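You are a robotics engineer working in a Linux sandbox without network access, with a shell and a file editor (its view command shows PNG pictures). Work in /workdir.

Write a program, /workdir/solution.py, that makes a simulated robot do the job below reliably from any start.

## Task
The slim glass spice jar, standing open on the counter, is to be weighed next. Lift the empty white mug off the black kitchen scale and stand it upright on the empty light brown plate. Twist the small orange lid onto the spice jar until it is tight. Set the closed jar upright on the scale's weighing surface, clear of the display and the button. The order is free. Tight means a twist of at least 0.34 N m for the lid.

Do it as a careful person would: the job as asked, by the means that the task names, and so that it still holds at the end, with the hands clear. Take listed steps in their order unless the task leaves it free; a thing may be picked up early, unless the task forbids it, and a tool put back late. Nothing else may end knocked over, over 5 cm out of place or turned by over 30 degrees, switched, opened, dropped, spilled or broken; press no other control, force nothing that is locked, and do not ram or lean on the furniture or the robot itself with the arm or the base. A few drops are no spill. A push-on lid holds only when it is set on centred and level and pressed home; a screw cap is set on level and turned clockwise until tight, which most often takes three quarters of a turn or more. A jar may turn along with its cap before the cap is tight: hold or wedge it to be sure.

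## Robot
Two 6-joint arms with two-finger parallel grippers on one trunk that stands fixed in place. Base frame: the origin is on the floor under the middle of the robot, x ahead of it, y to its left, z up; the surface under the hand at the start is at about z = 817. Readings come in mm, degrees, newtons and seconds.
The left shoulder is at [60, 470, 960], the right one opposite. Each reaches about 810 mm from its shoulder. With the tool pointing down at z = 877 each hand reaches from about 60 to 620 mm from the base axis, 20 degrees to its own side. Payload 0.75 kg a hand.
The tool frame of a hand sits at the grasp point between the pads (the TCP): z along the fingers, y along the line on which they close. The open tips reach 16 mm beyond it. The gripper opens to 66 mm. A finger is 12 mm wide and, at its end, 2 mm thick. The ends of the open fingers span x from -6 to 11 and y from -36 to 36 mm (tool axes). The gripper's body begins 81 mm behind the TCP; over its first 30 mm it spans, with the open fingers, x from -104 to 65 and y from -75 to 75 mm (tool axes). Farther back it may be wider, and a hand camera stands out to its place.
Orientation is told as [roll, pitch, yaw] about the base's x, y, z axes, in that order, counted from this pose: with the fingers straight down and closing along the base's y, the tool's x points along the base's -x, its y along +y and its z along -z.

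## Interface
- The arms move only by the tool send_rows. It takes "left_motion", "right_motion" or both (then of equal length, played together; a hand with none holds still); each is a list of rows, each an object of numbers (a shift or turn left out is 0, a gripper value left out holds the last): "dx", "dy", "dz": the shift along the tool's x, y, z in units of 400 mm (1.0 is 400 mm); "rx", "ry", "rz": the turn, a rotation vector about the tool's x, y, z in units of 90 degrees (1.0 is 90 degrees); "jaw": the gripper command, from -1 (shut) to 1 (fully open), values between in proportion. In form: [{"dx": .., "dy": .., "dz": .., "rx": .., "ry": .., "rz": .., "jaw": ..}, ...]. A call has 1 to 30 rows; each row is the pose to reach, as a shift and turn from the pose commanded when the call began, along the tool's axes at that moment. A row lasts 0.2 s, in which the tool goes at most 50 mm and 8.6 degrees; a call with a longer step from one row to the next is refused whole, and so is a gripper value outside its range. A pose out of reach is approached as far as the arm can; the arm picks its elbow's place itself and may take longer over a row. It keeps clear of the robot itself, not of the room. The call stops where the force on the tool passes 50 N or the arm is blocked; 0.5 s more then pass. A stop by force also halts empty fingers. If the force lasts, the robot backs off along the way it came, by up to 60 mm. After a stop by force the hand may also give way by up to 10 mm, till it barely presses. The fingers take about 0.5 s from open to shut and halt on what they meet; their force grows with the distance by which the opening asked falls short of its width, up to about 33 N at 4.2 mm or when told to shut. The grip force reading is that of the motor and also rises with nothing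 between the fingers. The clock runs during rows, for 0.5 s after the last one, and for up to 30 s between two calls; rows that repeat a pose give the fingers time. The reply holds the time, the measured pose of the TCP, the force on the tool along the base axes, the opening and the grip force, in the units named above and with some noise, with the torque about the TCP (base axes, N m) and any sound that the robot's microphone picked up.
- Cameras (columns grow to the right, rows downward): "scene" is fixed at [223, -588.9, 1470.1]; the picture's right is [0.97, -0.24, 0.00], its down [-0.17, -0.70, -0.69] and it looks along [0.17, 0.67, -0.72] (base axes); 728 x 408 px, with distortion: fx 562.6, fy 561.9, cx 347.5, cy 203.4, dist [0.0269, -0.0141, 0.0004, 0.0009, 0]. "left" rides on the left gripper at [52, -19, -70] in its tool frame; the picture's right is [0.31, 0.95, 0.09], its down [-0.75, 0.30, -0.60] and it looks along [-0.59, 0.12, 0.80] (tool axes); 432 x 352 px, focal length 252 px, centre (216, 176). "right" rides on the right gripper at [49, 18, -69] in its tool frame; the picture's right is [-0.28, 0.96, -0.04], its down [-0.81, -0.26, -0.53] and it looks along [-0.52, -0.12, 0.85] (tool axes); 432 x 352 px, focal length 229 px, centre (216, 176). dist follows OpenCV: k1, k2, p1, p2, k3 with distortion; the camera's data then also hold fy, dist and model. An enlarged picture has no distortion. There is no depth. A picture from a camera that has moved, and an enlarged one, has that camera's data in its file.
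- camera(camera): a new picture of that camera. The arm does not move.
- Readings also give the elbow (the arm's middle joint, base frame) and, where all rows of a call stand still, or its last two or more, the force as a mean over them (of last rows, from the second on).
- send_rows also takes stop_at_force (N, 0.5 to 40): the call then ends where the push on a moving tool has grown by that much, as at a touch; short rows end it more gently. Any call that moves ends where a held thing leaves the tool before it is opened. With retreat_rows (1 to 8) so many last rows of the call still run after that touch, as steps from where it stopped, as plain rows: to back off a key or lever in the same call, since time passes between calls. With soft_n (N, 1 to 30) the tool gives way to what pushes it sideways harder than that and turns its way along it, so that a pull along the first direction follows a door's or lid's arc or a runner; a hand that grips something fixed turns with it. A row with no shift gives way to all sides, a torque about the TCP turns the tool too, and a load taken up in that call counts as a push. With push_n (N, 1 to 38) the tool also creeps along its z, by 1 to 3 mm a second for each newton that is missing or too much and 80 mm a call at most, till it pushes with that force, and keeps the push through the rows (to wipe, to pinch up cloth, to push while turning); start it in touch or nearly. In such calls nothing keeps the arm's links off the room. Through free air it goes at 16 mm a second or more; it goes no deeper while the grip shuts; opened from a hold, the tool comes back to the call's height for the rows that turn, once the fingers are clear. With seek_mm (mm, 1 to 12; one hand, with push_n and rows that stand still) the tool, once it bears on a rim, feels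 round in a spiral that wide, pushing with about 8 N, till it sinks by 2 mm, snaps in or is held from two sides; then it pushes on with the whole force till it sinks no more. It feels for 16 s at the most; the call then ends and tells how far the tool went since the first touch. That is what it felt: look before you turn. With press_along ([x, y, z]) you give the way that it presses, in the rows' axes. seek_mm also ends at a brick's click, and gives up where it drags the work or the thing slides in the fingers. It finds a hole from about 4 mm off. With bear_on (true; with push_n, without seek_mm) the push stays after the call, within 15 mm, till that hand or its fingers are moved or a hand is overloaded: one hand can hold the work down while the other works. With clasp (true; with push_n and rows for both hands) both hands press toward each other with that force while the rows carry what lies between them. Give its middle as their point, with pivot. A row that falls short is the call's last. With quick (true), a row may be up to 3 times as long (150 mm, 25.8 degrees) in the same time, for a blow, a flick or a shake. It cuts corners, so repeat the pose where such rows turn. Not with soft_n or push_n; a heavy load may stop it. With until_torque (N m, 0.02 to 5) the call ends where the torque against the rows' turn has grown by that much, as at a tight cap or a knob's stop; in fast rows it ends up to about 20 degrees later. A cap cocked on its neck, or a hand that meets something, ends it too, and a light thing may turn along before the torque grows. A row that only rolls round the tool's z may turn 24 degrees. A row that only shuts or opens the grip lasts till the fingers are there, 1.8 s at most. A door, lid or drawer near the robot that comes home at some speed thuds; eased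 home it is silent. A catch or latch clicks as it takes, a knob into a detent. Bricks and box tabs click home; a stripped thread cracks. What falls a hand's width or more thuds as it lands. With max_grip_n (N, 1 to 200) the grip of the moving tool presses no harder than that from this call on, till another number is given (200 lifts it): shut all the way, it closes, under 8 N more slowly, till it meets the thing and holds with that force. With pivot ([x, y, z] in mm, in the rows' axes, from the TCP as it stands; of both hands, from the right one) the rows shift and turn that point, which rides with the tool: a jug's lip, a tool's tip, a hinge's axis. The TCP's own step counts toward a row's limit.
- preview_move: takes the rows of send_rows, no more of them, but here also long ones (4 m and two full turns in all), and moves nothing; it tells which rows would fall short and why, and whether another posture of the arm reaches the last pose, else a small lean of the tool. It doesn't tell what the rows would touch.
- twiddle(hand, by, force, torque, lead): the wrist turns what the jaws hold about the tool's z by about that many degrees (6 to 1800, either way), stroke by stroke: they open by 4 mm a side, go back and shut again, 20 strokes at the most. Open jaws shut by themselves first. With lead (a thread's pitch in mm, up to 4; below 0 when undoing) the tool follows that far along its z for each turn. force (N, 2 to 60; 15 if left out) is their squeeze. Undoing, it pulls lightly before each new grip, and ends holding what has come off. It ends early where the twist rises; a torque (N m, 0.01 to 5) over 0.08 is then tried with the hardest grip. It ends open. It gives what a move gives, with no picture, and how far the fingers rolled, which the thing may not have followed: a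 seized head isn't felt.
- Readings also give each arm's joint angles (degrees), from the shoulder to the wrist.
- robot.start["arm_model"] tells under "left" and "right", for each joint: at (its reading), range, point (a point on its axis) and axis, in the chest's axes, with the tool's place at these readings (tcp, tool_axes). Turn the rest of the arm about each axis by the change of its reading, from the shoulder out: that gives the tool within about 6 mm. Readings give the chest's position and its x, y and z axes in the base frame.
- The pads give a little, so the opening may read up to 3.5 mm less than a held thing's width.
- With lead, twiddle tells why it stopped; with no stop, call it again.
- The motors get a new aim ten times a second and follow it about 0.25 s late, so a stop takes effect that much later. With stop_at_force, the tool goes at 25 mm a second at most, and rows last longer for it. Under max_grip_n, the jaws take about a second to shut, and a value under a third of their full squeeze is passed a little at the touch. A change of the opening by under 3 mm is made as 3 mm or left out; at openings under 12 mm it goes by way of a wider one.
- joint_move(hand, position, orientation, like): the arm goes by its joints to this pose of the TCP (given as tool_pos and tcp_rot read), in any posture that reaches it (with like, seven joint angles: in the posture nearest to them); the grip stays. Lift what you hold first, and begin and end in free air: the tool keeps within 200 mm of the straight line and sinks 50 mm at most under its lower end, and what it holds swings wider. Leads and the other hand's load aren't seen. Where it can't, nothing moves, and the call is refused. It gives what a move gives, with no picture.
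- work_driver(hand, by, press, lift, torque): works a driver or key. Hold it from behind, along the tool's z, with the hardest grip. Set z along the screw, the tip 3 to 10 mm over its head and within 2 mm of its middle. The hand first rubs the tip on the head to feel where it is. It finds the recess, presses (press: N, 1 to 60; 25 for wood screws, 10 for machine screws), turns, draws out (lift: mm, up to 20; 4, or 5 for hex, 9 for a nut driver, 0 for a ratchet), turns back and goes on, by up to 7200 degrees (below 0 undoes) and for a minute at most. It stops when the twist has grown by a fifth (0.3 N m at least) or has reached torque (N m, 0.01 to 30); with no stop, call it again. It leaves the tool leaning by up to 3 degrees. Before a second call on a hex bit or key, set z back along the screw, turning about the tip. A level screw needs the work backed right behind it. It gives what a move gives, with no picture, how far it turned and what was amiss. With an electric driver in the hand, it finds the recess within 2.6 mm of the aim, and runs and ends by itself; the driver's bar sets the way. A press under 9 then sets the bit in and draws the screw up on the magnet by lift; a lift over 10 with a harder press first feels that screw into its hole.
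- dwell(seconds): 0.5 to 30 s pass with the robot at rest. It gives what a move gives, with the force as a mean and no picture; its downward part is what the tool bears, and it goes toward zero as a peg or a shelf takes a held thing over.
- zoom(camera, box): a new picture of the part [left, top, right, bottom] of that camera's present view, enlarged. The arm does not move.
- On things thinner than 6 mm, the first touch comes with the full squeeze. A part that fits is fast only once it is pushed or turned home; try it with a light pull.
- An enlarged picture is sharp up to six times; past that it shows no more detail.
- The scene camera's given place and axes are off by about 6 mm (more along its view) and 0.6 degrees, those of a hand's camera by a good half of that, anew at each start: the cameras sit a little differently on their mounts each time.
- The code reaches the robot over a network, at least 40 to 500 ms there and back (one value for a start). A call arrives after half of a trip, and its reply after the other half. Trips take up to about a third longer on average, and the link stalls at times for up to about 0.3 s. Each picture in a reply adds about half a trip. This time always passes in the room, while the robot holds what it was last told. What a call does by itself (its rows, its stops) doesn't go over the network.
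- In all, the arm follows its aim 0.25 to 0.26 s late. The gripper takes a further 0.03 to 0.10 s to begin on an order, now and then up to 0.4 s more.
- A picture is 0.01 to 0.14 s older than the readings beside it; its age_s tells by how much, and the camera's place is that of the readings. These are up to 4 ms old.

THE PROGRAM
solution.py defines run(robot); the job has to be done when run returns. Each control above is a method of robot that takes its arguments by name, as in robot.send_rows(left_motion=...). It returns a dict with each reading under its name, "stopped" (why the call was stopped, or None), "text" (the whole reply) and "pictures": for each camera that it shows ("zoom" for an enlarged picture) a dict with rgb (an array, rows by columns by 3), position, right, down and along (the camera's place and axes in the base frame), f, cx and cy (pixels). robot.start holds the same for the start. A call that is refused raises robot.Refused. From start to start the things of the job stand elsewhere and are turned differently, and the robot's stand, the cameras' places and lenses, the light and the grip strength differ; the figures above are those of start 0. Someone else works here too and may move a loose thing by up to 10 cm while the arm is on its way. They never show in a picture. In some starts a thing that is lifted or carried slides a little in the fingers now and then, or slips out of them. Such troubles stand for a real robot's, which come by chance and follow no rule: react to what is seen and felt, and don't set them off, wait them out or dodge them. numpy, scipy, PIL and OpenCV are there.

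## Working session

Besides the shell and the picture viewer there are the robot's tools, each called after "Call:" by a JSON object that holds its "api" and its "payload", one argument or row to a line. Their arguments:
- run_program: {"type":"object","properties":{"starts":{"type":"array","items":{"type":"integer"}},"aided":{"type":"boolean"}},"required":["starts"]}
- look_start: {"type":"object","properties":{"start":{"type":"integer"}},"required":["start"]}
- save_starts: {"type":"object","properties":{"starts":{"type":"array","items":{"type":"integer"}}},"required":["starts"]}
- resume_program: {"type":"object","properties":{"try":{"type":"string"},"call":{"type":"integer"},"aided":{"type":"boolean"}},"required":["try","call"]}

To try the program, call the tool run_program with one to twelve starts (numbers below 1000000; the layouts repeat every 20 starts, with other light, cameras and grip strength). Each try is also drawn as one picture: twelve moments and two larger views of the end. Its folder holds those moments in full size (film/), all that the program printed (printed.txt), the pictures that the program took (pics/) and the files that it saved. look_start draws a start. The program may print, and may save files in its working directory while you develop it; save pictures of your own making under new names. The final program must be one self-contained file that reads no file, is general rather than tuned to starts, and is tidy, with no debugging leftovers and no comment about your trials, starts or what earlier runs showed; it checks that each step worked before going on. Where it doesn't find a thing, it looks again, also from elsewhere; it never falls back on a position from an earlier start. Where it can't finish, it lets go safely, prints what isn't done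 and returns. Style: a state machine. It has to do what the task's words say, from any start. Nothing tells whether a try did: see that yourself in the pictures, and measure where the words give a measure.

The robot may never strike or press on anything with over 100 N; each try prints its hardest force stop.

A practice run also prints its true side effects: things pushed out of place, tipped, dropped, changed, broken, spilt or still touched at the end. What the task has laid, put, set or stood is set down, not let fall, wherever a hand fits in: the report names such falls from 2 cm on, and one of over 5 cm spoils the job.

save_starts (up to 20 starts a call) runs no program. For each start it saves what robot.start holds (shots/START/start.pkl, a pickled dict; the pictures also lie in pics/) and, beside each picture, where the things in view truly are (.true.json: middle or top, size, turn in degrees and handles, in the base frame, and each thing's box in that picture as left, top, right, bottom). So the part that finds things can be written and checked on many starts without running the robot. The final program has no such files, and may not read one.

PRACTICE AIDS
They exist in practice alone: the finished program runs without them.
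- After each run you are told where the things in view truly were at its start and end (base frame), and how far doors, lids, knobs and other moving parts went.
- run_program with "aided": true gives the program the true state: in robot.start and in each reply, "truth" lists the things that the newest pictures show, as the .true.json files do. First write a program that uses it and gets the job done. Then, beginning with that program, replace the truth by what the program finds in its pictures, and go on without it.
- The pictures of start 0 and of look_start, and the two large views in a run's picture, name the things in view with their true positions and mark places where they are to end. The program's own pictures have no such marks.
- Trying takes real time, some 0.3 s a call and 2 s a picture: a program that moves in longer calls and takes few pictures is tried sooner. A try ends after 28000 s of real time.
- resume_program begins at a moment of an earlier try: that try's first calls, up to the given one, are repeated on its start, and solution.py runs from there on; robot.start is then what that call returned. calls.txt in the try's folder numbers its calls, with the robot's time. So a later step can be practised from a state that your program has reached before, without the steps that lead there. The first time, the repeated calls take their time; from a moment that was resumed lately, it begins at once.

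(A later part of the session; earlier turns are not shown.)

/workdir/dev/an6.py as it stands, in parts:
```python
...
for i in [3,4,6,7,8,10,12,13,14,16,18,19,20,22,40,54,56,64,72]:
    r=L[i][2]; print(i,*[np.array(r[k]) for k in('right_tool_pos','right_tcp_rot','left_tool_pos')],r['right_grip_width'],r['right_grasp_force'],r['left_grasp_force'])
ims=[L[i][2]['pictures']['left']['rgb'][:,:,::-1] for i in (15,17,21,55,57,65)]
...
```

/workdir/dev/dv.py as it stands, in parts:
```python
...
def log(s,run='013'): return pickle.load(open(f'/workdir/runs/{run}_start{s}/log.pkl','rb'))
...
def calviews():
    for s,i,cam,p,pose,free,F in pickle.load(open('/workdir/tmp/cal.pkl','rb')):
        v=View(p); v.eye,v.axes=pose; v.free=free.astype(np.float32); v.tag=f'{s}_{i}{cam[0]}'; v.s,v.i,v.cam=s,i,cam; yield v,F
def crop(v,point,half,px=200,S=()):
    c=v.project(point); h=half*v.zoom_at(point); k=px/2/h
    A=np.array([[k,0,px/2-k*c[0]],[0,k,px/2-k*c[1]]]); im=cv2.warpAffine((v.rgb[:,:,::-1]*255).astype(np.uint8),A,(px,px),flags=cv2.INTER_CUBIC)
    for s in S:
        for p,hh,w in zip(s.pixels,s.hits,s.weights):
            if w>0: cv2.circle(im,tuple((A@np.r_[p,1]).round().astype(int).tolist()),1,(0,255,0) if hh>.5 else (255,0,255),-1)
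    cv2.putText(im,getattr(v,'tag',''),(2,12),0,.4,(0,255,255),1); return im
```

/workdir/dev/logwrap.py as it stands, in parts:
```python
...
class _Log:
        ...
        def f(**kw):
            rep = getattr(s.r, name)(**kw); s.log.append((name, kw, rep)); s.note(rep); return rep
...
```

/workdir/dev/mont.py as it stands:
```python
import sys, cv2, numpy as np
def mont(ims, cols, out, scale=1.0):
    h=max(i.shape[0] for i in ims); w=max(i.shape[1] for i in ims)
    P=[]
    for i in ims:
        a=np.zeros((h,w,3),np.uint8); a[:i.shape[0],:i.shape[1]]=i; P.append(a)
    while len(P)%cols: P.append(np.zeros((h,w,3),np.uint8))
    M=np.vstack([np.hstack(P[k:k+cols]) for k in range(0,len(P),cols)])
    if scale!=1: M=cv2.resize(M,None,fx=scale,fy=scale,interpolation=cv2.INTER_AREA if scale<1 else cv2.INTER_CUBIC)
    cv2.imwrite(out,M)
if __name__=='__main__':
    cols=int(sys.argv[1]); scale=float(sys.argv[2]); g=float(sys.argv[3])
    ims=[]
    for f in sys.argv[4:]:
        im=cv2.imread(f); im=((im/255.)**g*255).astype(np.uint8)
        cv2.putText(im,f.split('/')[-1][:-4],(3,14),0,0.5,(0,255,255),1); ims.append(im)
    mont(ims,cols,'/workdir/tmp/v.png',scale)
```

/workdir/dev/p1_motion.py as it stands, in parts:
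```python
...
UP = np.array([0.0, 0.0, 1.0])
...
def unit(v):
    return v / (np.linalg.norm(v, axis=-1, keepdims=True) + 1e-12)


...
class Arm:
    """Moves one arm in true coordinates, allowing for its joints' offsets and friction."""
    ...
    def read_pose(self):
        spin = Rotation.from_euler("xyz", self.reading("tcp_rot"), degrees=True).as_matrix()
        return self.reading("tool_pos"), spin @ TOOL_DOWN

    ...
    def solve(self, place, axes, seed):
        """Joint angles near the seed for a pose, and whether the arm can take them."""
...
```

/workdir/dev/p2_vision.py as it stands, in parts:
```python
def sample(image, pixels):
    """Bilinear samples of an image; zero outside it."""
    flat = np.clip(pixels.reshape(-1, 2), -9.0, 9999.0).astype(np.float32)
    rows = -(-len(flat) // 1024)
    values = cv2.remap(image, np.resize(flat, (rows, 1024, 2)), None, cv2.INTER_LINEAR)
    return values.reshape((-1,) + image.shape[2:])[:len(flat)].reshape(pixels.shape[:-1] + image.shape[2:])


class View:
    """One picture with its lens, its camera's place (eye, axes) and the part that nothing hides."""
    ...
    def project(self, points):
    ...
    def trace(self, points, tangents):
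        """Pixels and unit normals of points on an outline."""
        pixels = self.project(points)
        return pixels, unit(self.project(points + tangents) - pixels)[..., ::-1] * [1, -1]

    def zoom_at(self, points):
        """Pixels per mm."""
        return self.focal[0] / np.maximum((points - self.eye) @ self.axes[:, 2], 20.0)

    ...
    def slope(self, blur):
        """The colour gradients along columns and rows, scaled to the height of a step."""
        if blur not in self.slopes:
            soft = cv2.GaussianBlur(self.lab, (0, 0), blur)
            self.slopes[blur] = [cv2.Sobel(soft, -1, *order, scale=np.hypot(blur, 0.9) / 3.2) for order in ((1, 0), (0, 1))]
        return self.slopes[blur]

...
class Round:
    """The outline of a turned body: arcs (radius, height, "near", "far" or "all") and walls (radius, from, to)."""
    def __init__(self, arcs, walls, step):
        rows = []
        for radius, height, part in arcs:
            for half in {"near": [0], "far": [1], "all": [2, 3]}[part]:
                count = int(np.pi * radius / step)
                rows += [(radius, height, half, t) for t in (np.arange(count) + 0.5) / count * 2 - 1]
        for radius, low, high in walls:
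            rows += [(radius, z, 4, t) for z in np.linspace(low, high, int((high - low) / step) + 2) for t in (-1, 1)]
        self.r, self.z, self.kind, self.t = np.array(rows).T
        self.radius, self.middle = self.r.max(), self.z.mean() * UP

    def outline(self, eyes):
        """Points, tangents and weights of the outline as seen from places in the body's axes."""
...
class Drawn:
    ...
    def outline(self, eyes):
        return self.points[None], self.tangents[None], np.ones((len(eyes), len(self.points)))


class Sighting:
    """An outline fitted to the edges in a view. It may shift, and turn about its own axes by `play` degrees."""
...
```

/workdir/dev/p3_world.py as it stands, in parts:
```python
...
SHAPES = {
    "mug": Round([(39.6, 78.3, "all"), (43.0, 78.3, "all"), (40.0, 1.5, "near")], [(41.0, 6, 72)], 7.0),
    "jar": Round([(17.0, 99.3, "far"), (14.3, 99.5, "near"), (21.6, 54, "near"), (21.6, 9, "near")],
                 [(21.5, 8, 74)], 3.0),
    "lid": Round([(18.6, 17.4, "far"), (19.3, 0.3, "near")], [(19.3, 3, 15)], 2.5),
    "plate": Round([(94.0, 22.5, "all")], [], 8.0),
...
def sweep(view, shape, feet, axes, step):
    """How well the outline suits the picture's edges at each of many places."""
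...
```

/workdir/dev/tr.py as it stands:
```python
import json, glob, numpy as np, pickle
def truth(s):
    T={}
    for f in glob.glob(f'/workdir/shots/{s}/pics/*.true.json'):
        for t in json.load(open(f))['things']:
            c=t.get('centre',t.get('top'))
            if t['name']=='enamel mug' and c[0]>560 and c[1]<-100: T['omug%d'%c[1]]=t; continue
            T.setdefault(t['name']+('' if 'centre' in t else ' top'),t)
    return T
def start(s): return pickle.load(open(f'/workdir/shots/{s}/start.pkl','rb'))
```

View /workdir/tmp/v.png

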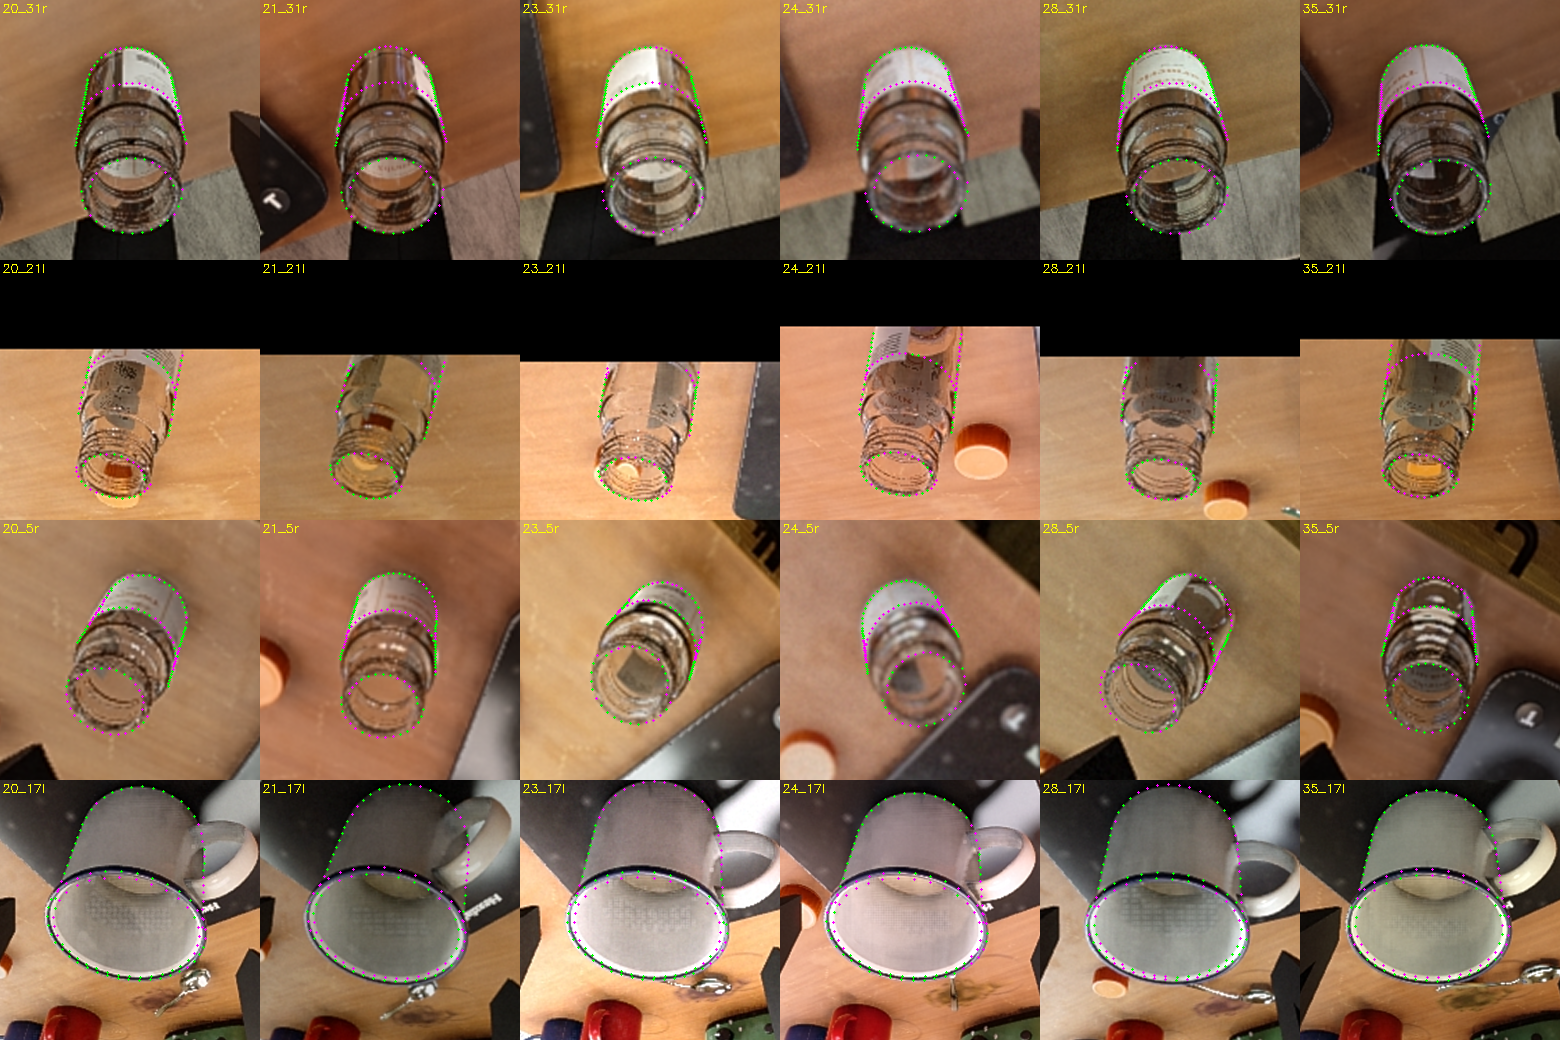

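```bash
cd /workdir/dev && cat > an10.py <<'E'
from dv import *
from scipy.ndimage import maximum_filter
RG={'jar':(np.arange(12,24,.25),np.arange(0,104,.5)),'mug':(np.arange(36,46,.25),np.r_[np.arange(-3,8,.5),np.arange(70,84,.5)]),'lid':(np.arange(14,22,.2),np.arange(-2,21,.33)),'plate':(np.r_[np.arange(52,64,.5),np.arange(88,98,.25)],np.arange(6,28,.5))}
acc={}
for v,F in calviews():
    for n,(rr,zz) in RG.items():
        if v.zoom_at(F[n][0])<.75: continue
        S=Sighting(v,SHAPES[n],F[n][0],np.eye(3),rise=.15,reach=2)
        if S.shown<.7 or S.quality<.38: continue
        eye=v.eye-S.foot; az=np.arctan2(eye[1],eye[0]); Rr,Z=np.meshgrid(rr,zz); edge=np.arccos(np.minimum(1,Rr/np.hypot(*eye[:2])))[...,None]
        t=np.linspace(-.85,.85,14)
        for part,a in (('near',az+t*edge),('far',az+np.pi+t*(np.pi-edge)),('wall',az+np.array([-1,1])*edge)):
            P=S.foot+np.stack([Rr[...,None]*np.cos(a),Rr[...,None]*np.sin(a),Z[...,None]+0*a],-1); Tn=np.stack([-np.sin(a),np.cos(a),0*a],-1) if part!='wall' else UP
            U,N=v.trace(P,Tn); g=[]
            for d in(-.8,0,.8):
                gx,gy=(sample(G,U+d*N) for G in v.slope(.6)); g.append(np.linalg.norm(gx*N[...,:1]+gy*N[...,1:],axis=-1))
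                if d==0: al=np.linalg.norm(gx*N[...,1:]-gy*N[...,:1],axis=-1)
            w=sample(v.free,U)>.9; c=np.clip((g[1]**2-3*al**2)/(g[1]**2+16),0,1)*(g[1]>g[0])*(g[1]>g[2])
            A=acc.setdefault((n,part),[0,0]); A[0]=A[0]+(c*w).sum(-1); A[1]=A[1]+w.sum(-1)
for (n,part),(a,b) in acc.items():
    m=cv2.GaussianBlur(a/b,(0,0),.7); rr,zz=RG[n]
    if part=='wall':
        if n!='plate': print(n,part,' '.join('z%.0f:%.1f(%.0f)'%(zz[i],rr[m[i].argmax()],100*m[i].max()) for i in range(0,len(zz),max(6,len(zz)//24))))
        continue
    I,J=np.nonzero((m==maximum_filter(m,5))&(m>.36)); o=np.argsort(-m[I,J])[:7]
    print(n,part,' '.join('(%.1f,%.1f):%.0f'%(rr[J[k]],zz[I[k]],100*m[I[k],J[k]]) for k in o))
E
time python3 an10.py
```

```text
jar near (21.8,9.5):39
jar far 
jar wall z0:21.2(22) z4:21.5(31) z8:21.8(44) z12:21.8(46) z16:21.8(42) z20:21.8(43) z24:21.8(44) z28:21.8(42) z32:21.8(42) z36:21.8(39) z40:21.8(39) z44:21.8(35) z48:22.0(35) z52:21.5(27) z56:21.5(30) z60:21.2(31) z64:21.2(33) z68:21.2(36) z72:21.2(36) z76:21.0(27) z80:17.8(24) z84:17.2(24) z88:17.0(24) z92:17.2(29) z96:17.2(31) z100:17.0(25)
mug near 
mug far (43.0,78.5):37
mug wall z-3:40.2(32) z0:40.2(35) z3:40.8(43) z6:40.8(43) z71:39.0(23) z74:39.2(27) z77:41.5(37) z80:41.5(37) z83:44.0(31)
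plate near (94.0,22.5):68
plate far (94.5,22.0):47
lid near (19.2,-0.0):61 (18.0,16.8):45 (16.0,18.5):38
lid far (18.4,17.8):62
lid wall z-2:19.4(51) z-0:19.4(53) z2:19.4(52) z4:19.4(53) z6:19.4(48) z8:19.4(39) z10:19.2(38) z12:19.2(38) z14:19.2(33) z16:16.0(33) z18:18.2(38) z20:18.4(38)
real	0m16.949s
user	0m15.214s
sys	0m1.182s
```

```bash
cd /workdir/dev && sed -i 's/for half in {"near": \[0\], "far": \[1\], "all": \[2, 3\]}\[part\]:/for half in {"near": [0], "far": [1], "all": [2, 3], "front": [2], "back": [3]}[part]:/' p2_vision.py && cat > an11.py <<'E'
from dv import *
M={'mug':([[39.6,79,'front'],[42.6,77.3,'front'],[40.2,79.5,'back'],[43,78.6,'back'],[40,1.5,'near']],[[40.8,6,72]],7.),
'jar':([[17,99,'far'],[14.3,99.5,'front'],[21.7,51.5,'near'],[21.7,9.5,'near'],[14.5,99.5,'back'],[21.3,64,'near'],[20.5,76,'near']],[[21.7,10,50],[21.3,55,73],[17.3,90,97]],3.),
'lid':([[18.4,17.8,'far'],[19.2,0,'near'],[18.3,16.8,'near']],[[19.3,3,14]],2.5),'plate':([[94,22.5,'front'],[94.3,22.3,'back']],[],8.)}
V=list(calviews())
for n,(arcs,walls,step) in M.items():
    for it in range(5):
        sh=Round(arcs,walls,step); grp=np.concatenate([[k]*len(Round([a],[],step).r) for k,a in enumerate(arcs)]+[[k+len(arcs)]*len(Round([],[w],step).r) for k,w in enumerate(walls)]); D=[]
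        for v,F in V:
            if v.zoom_at(F[n][0])<.7: continue
            u=v.project(F[n][0]+sh.middle)
            if not(0<u[0]<v.free.shape[1] and 0<u[1]<v.free.shape[0]): continue
            S=Sighting(v,sh,F[n][0],np.eye(3),rise=.1,reach=2); v.slopes.pop(1.2,0)
            if S.shown<.7 or S.quality<.35: continue
            P,Tn,w=(a[0] for a in sh.outline((v.eye-S.foot)[None])); U,N=v.trace(S.foot+P,Tn)
            J=[((v.project(S.foot+P+d)-U)*N).sum(1) for d in(unit(P*[1,1,0]),UP)]
            D.append(np.c_[grp,S.gaps/S.grain,J[0]/S.grain,J[1]/S.grain,S.weights*S.clear,S.weights,S.hits])
        D=np.vstack(D); o=[]
        for k,e in enumerate(arcs+walls):
            d=D[D[:,0]==k]; x=np.zeros(2)
            for _ in range(8): w=d[:,4]/(1+(d[:,1]-d[:,2:4]@x)**2)**2; x=np.linalg.solve(d[:,2:4].T@(d[:,2:4]*w[:,None])+np.eye(2)*w.sum()*.01,d[:,2:4].T@(w*d[:,1]))
            e[0]+=x[0]
            if k<len(arcs): e[1]+=x[1]
            o.append('(%.1f,%.1f,%s):%.0f'%(e[0],e[1],e[2],100*d[:,5]@d[:,6]/d[:,5].sum()))
    print(n,*o)
E
time python3 an11.py
```

```text
mug (39.3,77.2,front):44 (42.5,76.8,front):53 (41.6,79.2,back):82 (41.6,79.2,back):81 (40.5,3.5,near):56 (40.8,6.0,72):55
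jar (16.7,99.4,far):61 (14.2,99.4,front):48 (22.2,53.4,near):24 (21.9,10.0,near):67 (14.0,100.8,back):43 (21.2,63.8,near):23 (19.8,71.9,near):56 (21.9,10.0,50):69 (21.2,55.0,73):62 (17.2,90.0,97):55
lid (18.5,17.3,far):84 (19.4,0.3,near):79 (18.2,17.4,near):78 (19.3,3.0,14):66
plate (94.0,22.2,front):79 (94.3,22.5,back):70
real	0m17.916s
user	0m14.657s
sys	0m2.378s
```

```bash
cd /workdir/dev && python3 - <<'E'
s=open('an11.py').read()
a=s.index('M={'); b=s.index('V=list')
s=s[:a]+'''M={'mug':([[41.4,79.5,'front'],[42,76,'near'],[41.6,79.2,'back'],[40.5,3.5,'near']],[[40.8,6,72]],7.),
'jar':([[16.7,99.4,'far'],[14.2,99.4,'front'],[21.8,57.5,'near'],[21.8,10,'near'],[19.8,72,'near'],[16.5,86,'near']],[[21.8,10,54],[21.2,59,73],[17.2,90,97]],3.)}
'''+s[b:]
open('an11.py','w').write(s)
E
python3 an11.py
```

```text
mug (41.5,79.2,front):64 (43.3,77.4,near):66 (41.7,79.1,back):76 (40.5,4.0,near):70 (40.8,6.0,72):59
jar (16.7,99.3,far):61 (14.3,99.5,front):47 (21.4,57.2,near):64 (22.0,10.0,near):66 (19.8,71.6,near):59 (16.8,89.1,near):44 (22.0,10.0,54):65 (21.3,59.0,73):62 (17.2,90.0,97):56
```

```bash
cd /workdir/dev && python3 -c "
from dv import *
ims=[]
for s,side in ((20,'left'),(22,'left'),(23,'right'),(25,'right')):
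    L=log(s); rd=None
    for i,(n,kw,r) in enumerate(L):
        if 'left_tool_pos' in r: rd=r
        if n=='camera' and kw['camera']==side and i in(5,15): v=View(r['pictures'][side]); break
    class Lk: reading=L[0][2]
    a=Arm(Lk,side); Lk.reading=rd; p,M=a.read_pose()
    for w in(-1,1):
        class S: pass
        S.pixels=v.project(p+np.array([(x,w*33,z) for x in(-5,0,5,10) for z in(16,8,0)])@M.T); S.hits=np.repeat([0,1,0,0],3); S.weights=np.ones(12)
        v.rgb=(np.asarray(r['pictures'][side]['rgb'],np.float32)/255)**.5
        ims.append(crop(v,p+M@[3,w*36,5],22,380,[S]))
mont(ims,4,'../tmp/v.png')"
```

```text
(no output)
```

View /workdir/tmp/v.png

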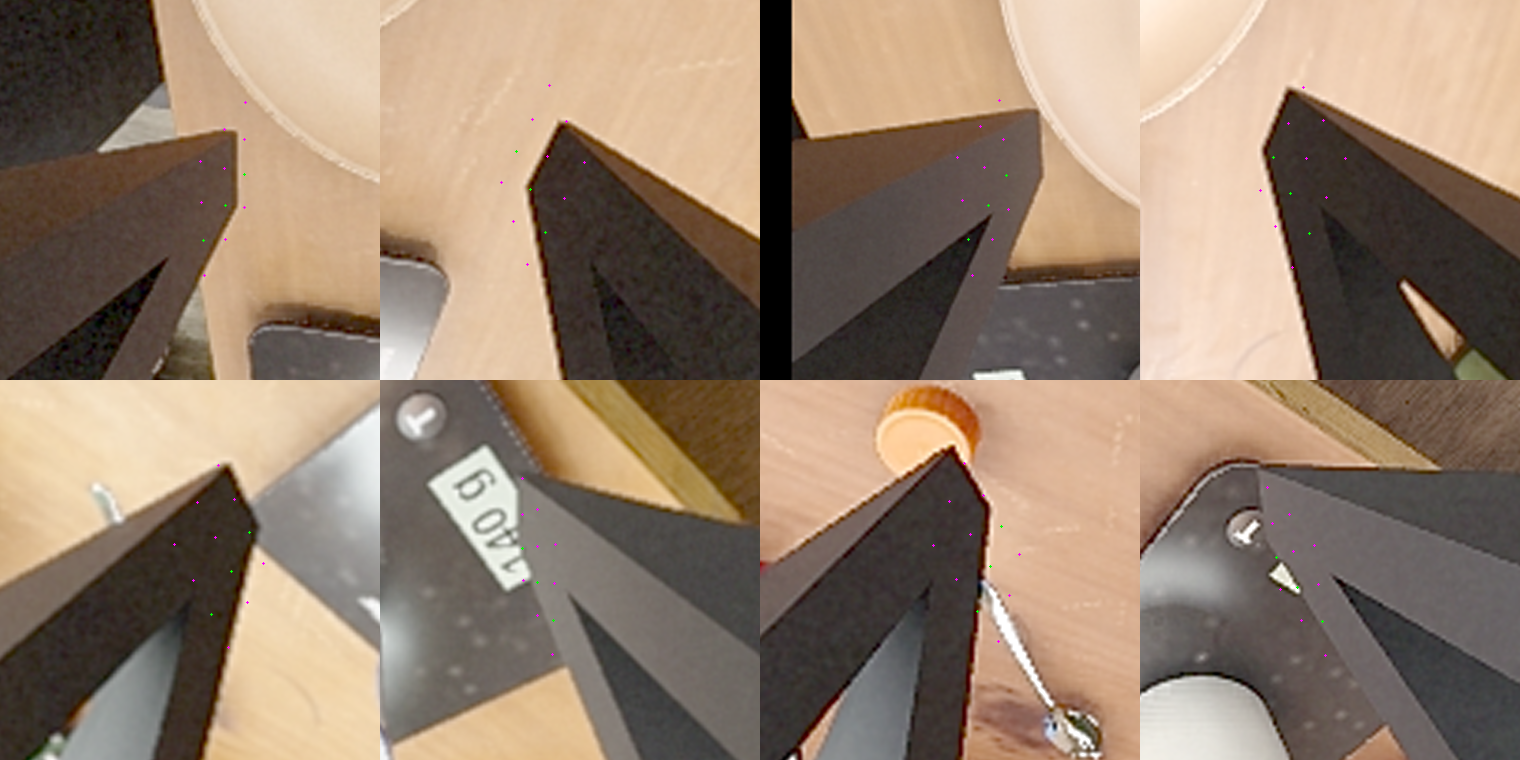

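```bash
cd /workdir/dev && cat > an12.py <<'E'
from dv import *
V=[]
for s in range(40):
    S=start(s)
    class Lk: reading=S
    for side in('left','right'): V.append((s,side,View(S['pictures'][side]),Arm(Lk,side).read_pose(),S[side+'_grip_width']))
def lines(x):
    x1,x2,a,b,t0,t1=x; o=[]
    for w in(1,-1):
        o+=[[(x1+.7,w*33,16),(x2-.7,w*33,16)],[(x1-a*1,w*33,15),(x1-a*19,w*33,-3)],[(x2+b*1,w*(33+t0+t1*1),15),(x2+b*19,w*(33+t0+t1*19),-3)]]
    return o
class D2(Drawn):
    def __init__(s,L):
        L=np.array(L); t=(np.arange(10)+.5)/10
        s.points=(L[:,:1]+(L[:,1:]-L[:,:1])*t[:,None]).reshape(-1,3); s.tangents=np.repeat(unit(L[:,1]-L[:,0]),10,0); s.middle=12*UP; s.radius=35
x=np.array([-3.,8,.4,.4,1,.45]); init={}
g=np.stack(np.meshgrid(np.arange(-10,10.1,1),np.arange(-10,10.1,1),np.arange(-12,12.1,3)),-1).reshape(-1,3)
for it in range(7):
    sh=D2(lines(x)); A=np.eye(6)*[1,1,10,1e5,1,10]; B=np.zeros(6); E=[]
    for s,side,v,(p,M),w in V:
        if it in(0,3):
            f=p+g@v.axes.T; init[s,side]=f[sweep(v,sh,f,M,1.5).argmax()]
        S=Sighting(v,sh,init[s,side],M,rise=50,reach=2); init[s,side]=S.foot
        if S.quality<.4: continue
        E.append(np.r_[(S.foot-p)@M,S.quality,side=='left',(S.foot-p)@v.axes])
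        U,N=v.trace(S.foot+sh.points@M.T,sh.tangents@M.T)
        J=np.column_stack([((v.project(S.foot+D2(lines(x+d*.01)).points@M.T)-U)*N).sum(1)/.01 for d in np.eye(6)])
        wt=S.clear/(1+S.gaps**2)**2; K=S.jacobian[:,:3]; J=J-K@np.linalg.solve(K.T@(K*wt[:,None]),K.T@(J*wt[:,None]))
        A+=J.T@(J*wt[:,None]); B+=J.T@(wt*S.gaps)
    x+=np.linalg.solve(A,B); E=np.array(E)
    print(np.round(x,3).tolist(),len(E),'q',np.percentile(E[:,3],[10,50,90]).round(2).tolist())
E=E[E[:,3]>.65]
for k in(0,1): print(E[E[:,4]==k,:3].mean(0),E[E[:,4]==k,:3].std(0),E[E[:,4]==k,5:].std(0),np.abs(E[E[:,4]==k,5:]).max(0),(E[:,4]==k).sum())
print({v[4] for v in V})
E
time python3 an12.py
```

```text
[-3.151, 8.151, 0.359, 0.4, 1.266, 0.439] 23 q [0.4, 0.42, 0.47]
[-3.256, 8.258, 0.331, 0.4, 1.498, 0.415] 23 q [0.4, 0.44, 0.52]
[-3.44, 8.442, 0.286, 0.4, 1.802, 0.4] 21 q [0.41, 0.46, 0.54]
[-3.702, 8.704, 0.238, 0.399, 1.955, 0.336] 23 q [0.41, 0.48, 0.51]
[-3.881, 8.885, 0.211, 0.399, 2.613, 0.274] 37 q [0.41, 0.43, 0.53]
[-3.973, 8.979, 0.201, 0.399, 3.365, 0.206] 46 q [0.41, 0.44, 0.55]
[-4.009, 9.016, 0.194, 0.397, 4.626, 0.106] 58 q [0.41, 0.44, 0.55]/workdir/dev/an12.py:33: RuntimeWarning: Mean of empty slice.
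  for k in(0,1): print(E[E[:,4]==k,:3].mean(0),E[E[:,4]==k,:3].std(0),E[E[:,4]==k,5:].std(0),np.abs(E[E[:,4]==k,5:]).max(0),(E[:,4]==k).sum())
numpy/_core/_methods.py:136: RuntimeWarning: invalid value encountered in divide
  ret = um.true_divide(
numpy/_core/_methods.py:222: RuntimeWarning: Degrees of freedom <= 0 for slice
  ret = _var(a, axis=axis, dtype=dtype, out=out, ddof=ddof,
numpy/_core/_methods.py:180: RuntimeWarning: invalid value encountered in divide
  arrmean = um.true_divide(arrmean, div, out=arrmean,
numpy/_core/_methods.py:211: RuntimeWarning: invalid value encountered in divide
  ret = um.true_divide(
Traceback (most recent call last):
  File "/workdir/dev/an12.py", line 33, in <module>
    for k in(0,1): print(E[E[:,4]==k,:3].mean(0),E[E[:,4]==k,:3].std(0),E[E[:,4]==k,5:].std(0),np.abs(E[E[:,4]==k,5:]).max(0),(E[:,4]==k).sum())
                                                                                               ~~~~~~~~~~~~~~~~~~~~~~~~~~~^^^
ValueError: zero-size array to reduction operation maximum which has no identity

real	0m12.573s
user	0m10.060s
sys	0m2.282s
```

```bash
cd /workdir/dev && sed -i 's/x=np.array(\[-3.,8,.4,.4,1,.45\])/x=np.array([-2.,7,.12,.12,1,.3])/; s/\[1,1,10,1e5,1,10\]/[1,1,10,1e7,1e4,10]/' an12.py && python3 an12.py 2>&1 | tail -12
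```

```text
[-2.05, 7.05, 0.13, 0.12, 0.999, 0.291] 76 q [0.46, 0.55, 0.69]
[-2.091, 7.092, 0.14, 0.12, 0.998, 0.277] 78 q [0.47, 0.57, 0.7]
[-2.112, 7.113, 0.15, 0.12, 0.997, 0.262] 78 q [0.48, 0.59, 0.71]
[-2.123, 7.125, 0.161, 0.12, 0.995, 0.244] 79 q [0.47, 0.61, 0.71]
[-2.129, 7.132, 0.172, 0.12, 0.993, 0.225] 79 q [0.46, 0.63, 0.72]
[-2.13, 7.136, 0.181, 0.12, 0.991, 0.206] 78 q [0.46, 0.64, 0.73]
[-2.123, 7.131, 0.19, 0.12, 0.988, 0.191] 77 q [0.47, 0.66, 0.74]
[ 1.9 -0.2  0. ] [3.  1.8 3.1] [1.9 1.8 3.8] [4.9 5.2 7.9] 30
[ 1.1  0.  -0.4] [2.3 1.6 4.1] [1.2 2.6 4. ] [2.8 5.7 8.5] 12
{65.9, 66.0, 66.1}
```

```bash
cd /workdir/dev && sed -i 's/x=np.array(\[-2.,7,.12,.12,1,.3\])/x=np.array([-.5,8.6,.22,.2,1,.15])/; s/range(7)/range(16)/; s/x+=np.linalg.solve(A,B)/x+=1.5*np.linalg.solve(A,B)/; s/if it in(0,3)/if it in(0,8)/' an12.py && cat >> an12.py <<'E'
ims=[]
for s,side,v,(p,M),w in V[:12]:
    S=Sighting(v,sh,init[s,side],M,rise=50,reach=2); v.tag='%d %.2f'%(s,S.quality); ims.append(crop(v,S.middle,50,500,[S])[150:370])
mont(ims,3,'../tmp/v.png')
E
python3 an12.py 2>&1 | tail -7
```

```text
[-0.607, 8.739, 0.208, 0.201, 0.911, 0.08] 80 q [0.58, 0.71, 0.76]
[-0.593, 8.727, 0.207, 0.201, 0.903, 0.083] 80 q [0.58, 0.71, 0.76]
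[-0.58, 8.717, 0.207, 0.201, 0.896, 0.084] 80 q [0.58, 0.71, 0.76]
[-0.575, 8.715, 0.206, 0.201, 0.889, 0.085] 80 q [0.58, 0.7, 0.77]
[ 0.5 -0.3  0.3] [2.7 1.7 3. ] [1.9 1.6 3.6] [4.5 4.1 8.6] 37
[-0.7  0.3 -0.1] [3.  1.6 3.8] [1.2 2.3 4.4] [2.5 4.8 9.2] 23
{65.9, 66.0, 66.1}
```

View /workdir/tmp/v.png

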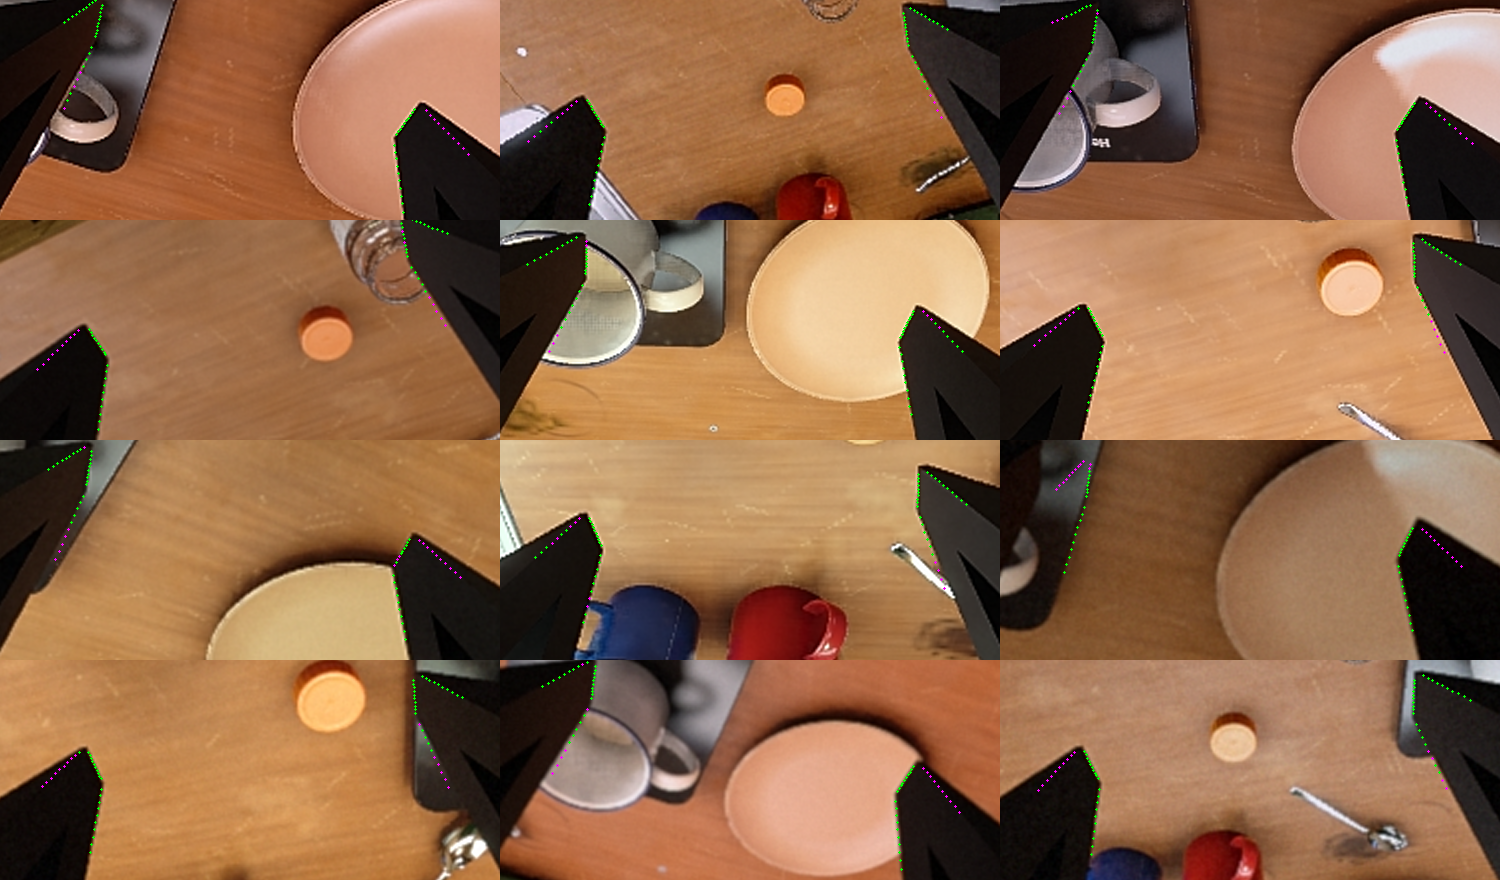

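```bash
cd /workdir/dev && sed -i 's/x=np.array(\[-.5,8.6,.22,.2,1,.15\])/x=np.array([-.6,8.7,.21,.22,0.03,.42])/; s/\[1,1,10,1e7,1e4,10\]/[1,1,10,10,10,10]/' an12.py && python3 - <<'E'
s=open('an12.py').read()
s=s.replace("(x1-a*19,w*33,-3)],[(x2+b*1,w*(33+t0+t1*1),15),(x2+b*19,w*(33+t0+t1*19),-3)]","(x1-a*19,w*(33+t0*19),-3)],[(x2+b*1,w*(34+t1*1),15),(x2+b*19,w*(34+t1*19),-3)]")
open('an12.py','w').write(s)
E
python3 an12.py 2>&1 | tail -6
```

```text
[-0.719, 9.07, 0.37, 0.156, 0.099, 0.574] 80 q [0.78, 0.88, 0.94]
[-0.709, 9.078, 0.37, 0.156, 0.099, 0.574] 80 q [0.78, 0.88, 0.94]
[-0.701, 9.088, 0.37, 0.156, 0.099, 0.574] 80 q [0.78, 0.88, 0.94]
[ 0.4 -0.4  0.5] [2.8 1.7 3. ] [1.8 1.6 3.8] [4.6 4.  8.5] 40
[-0.3  0.2 -0. ] [2.8 2.1 3.7] [1.9 2.3 4. ] [4.5 5.5 9.9] 40
{65.9, 66.0, 66.1}
```

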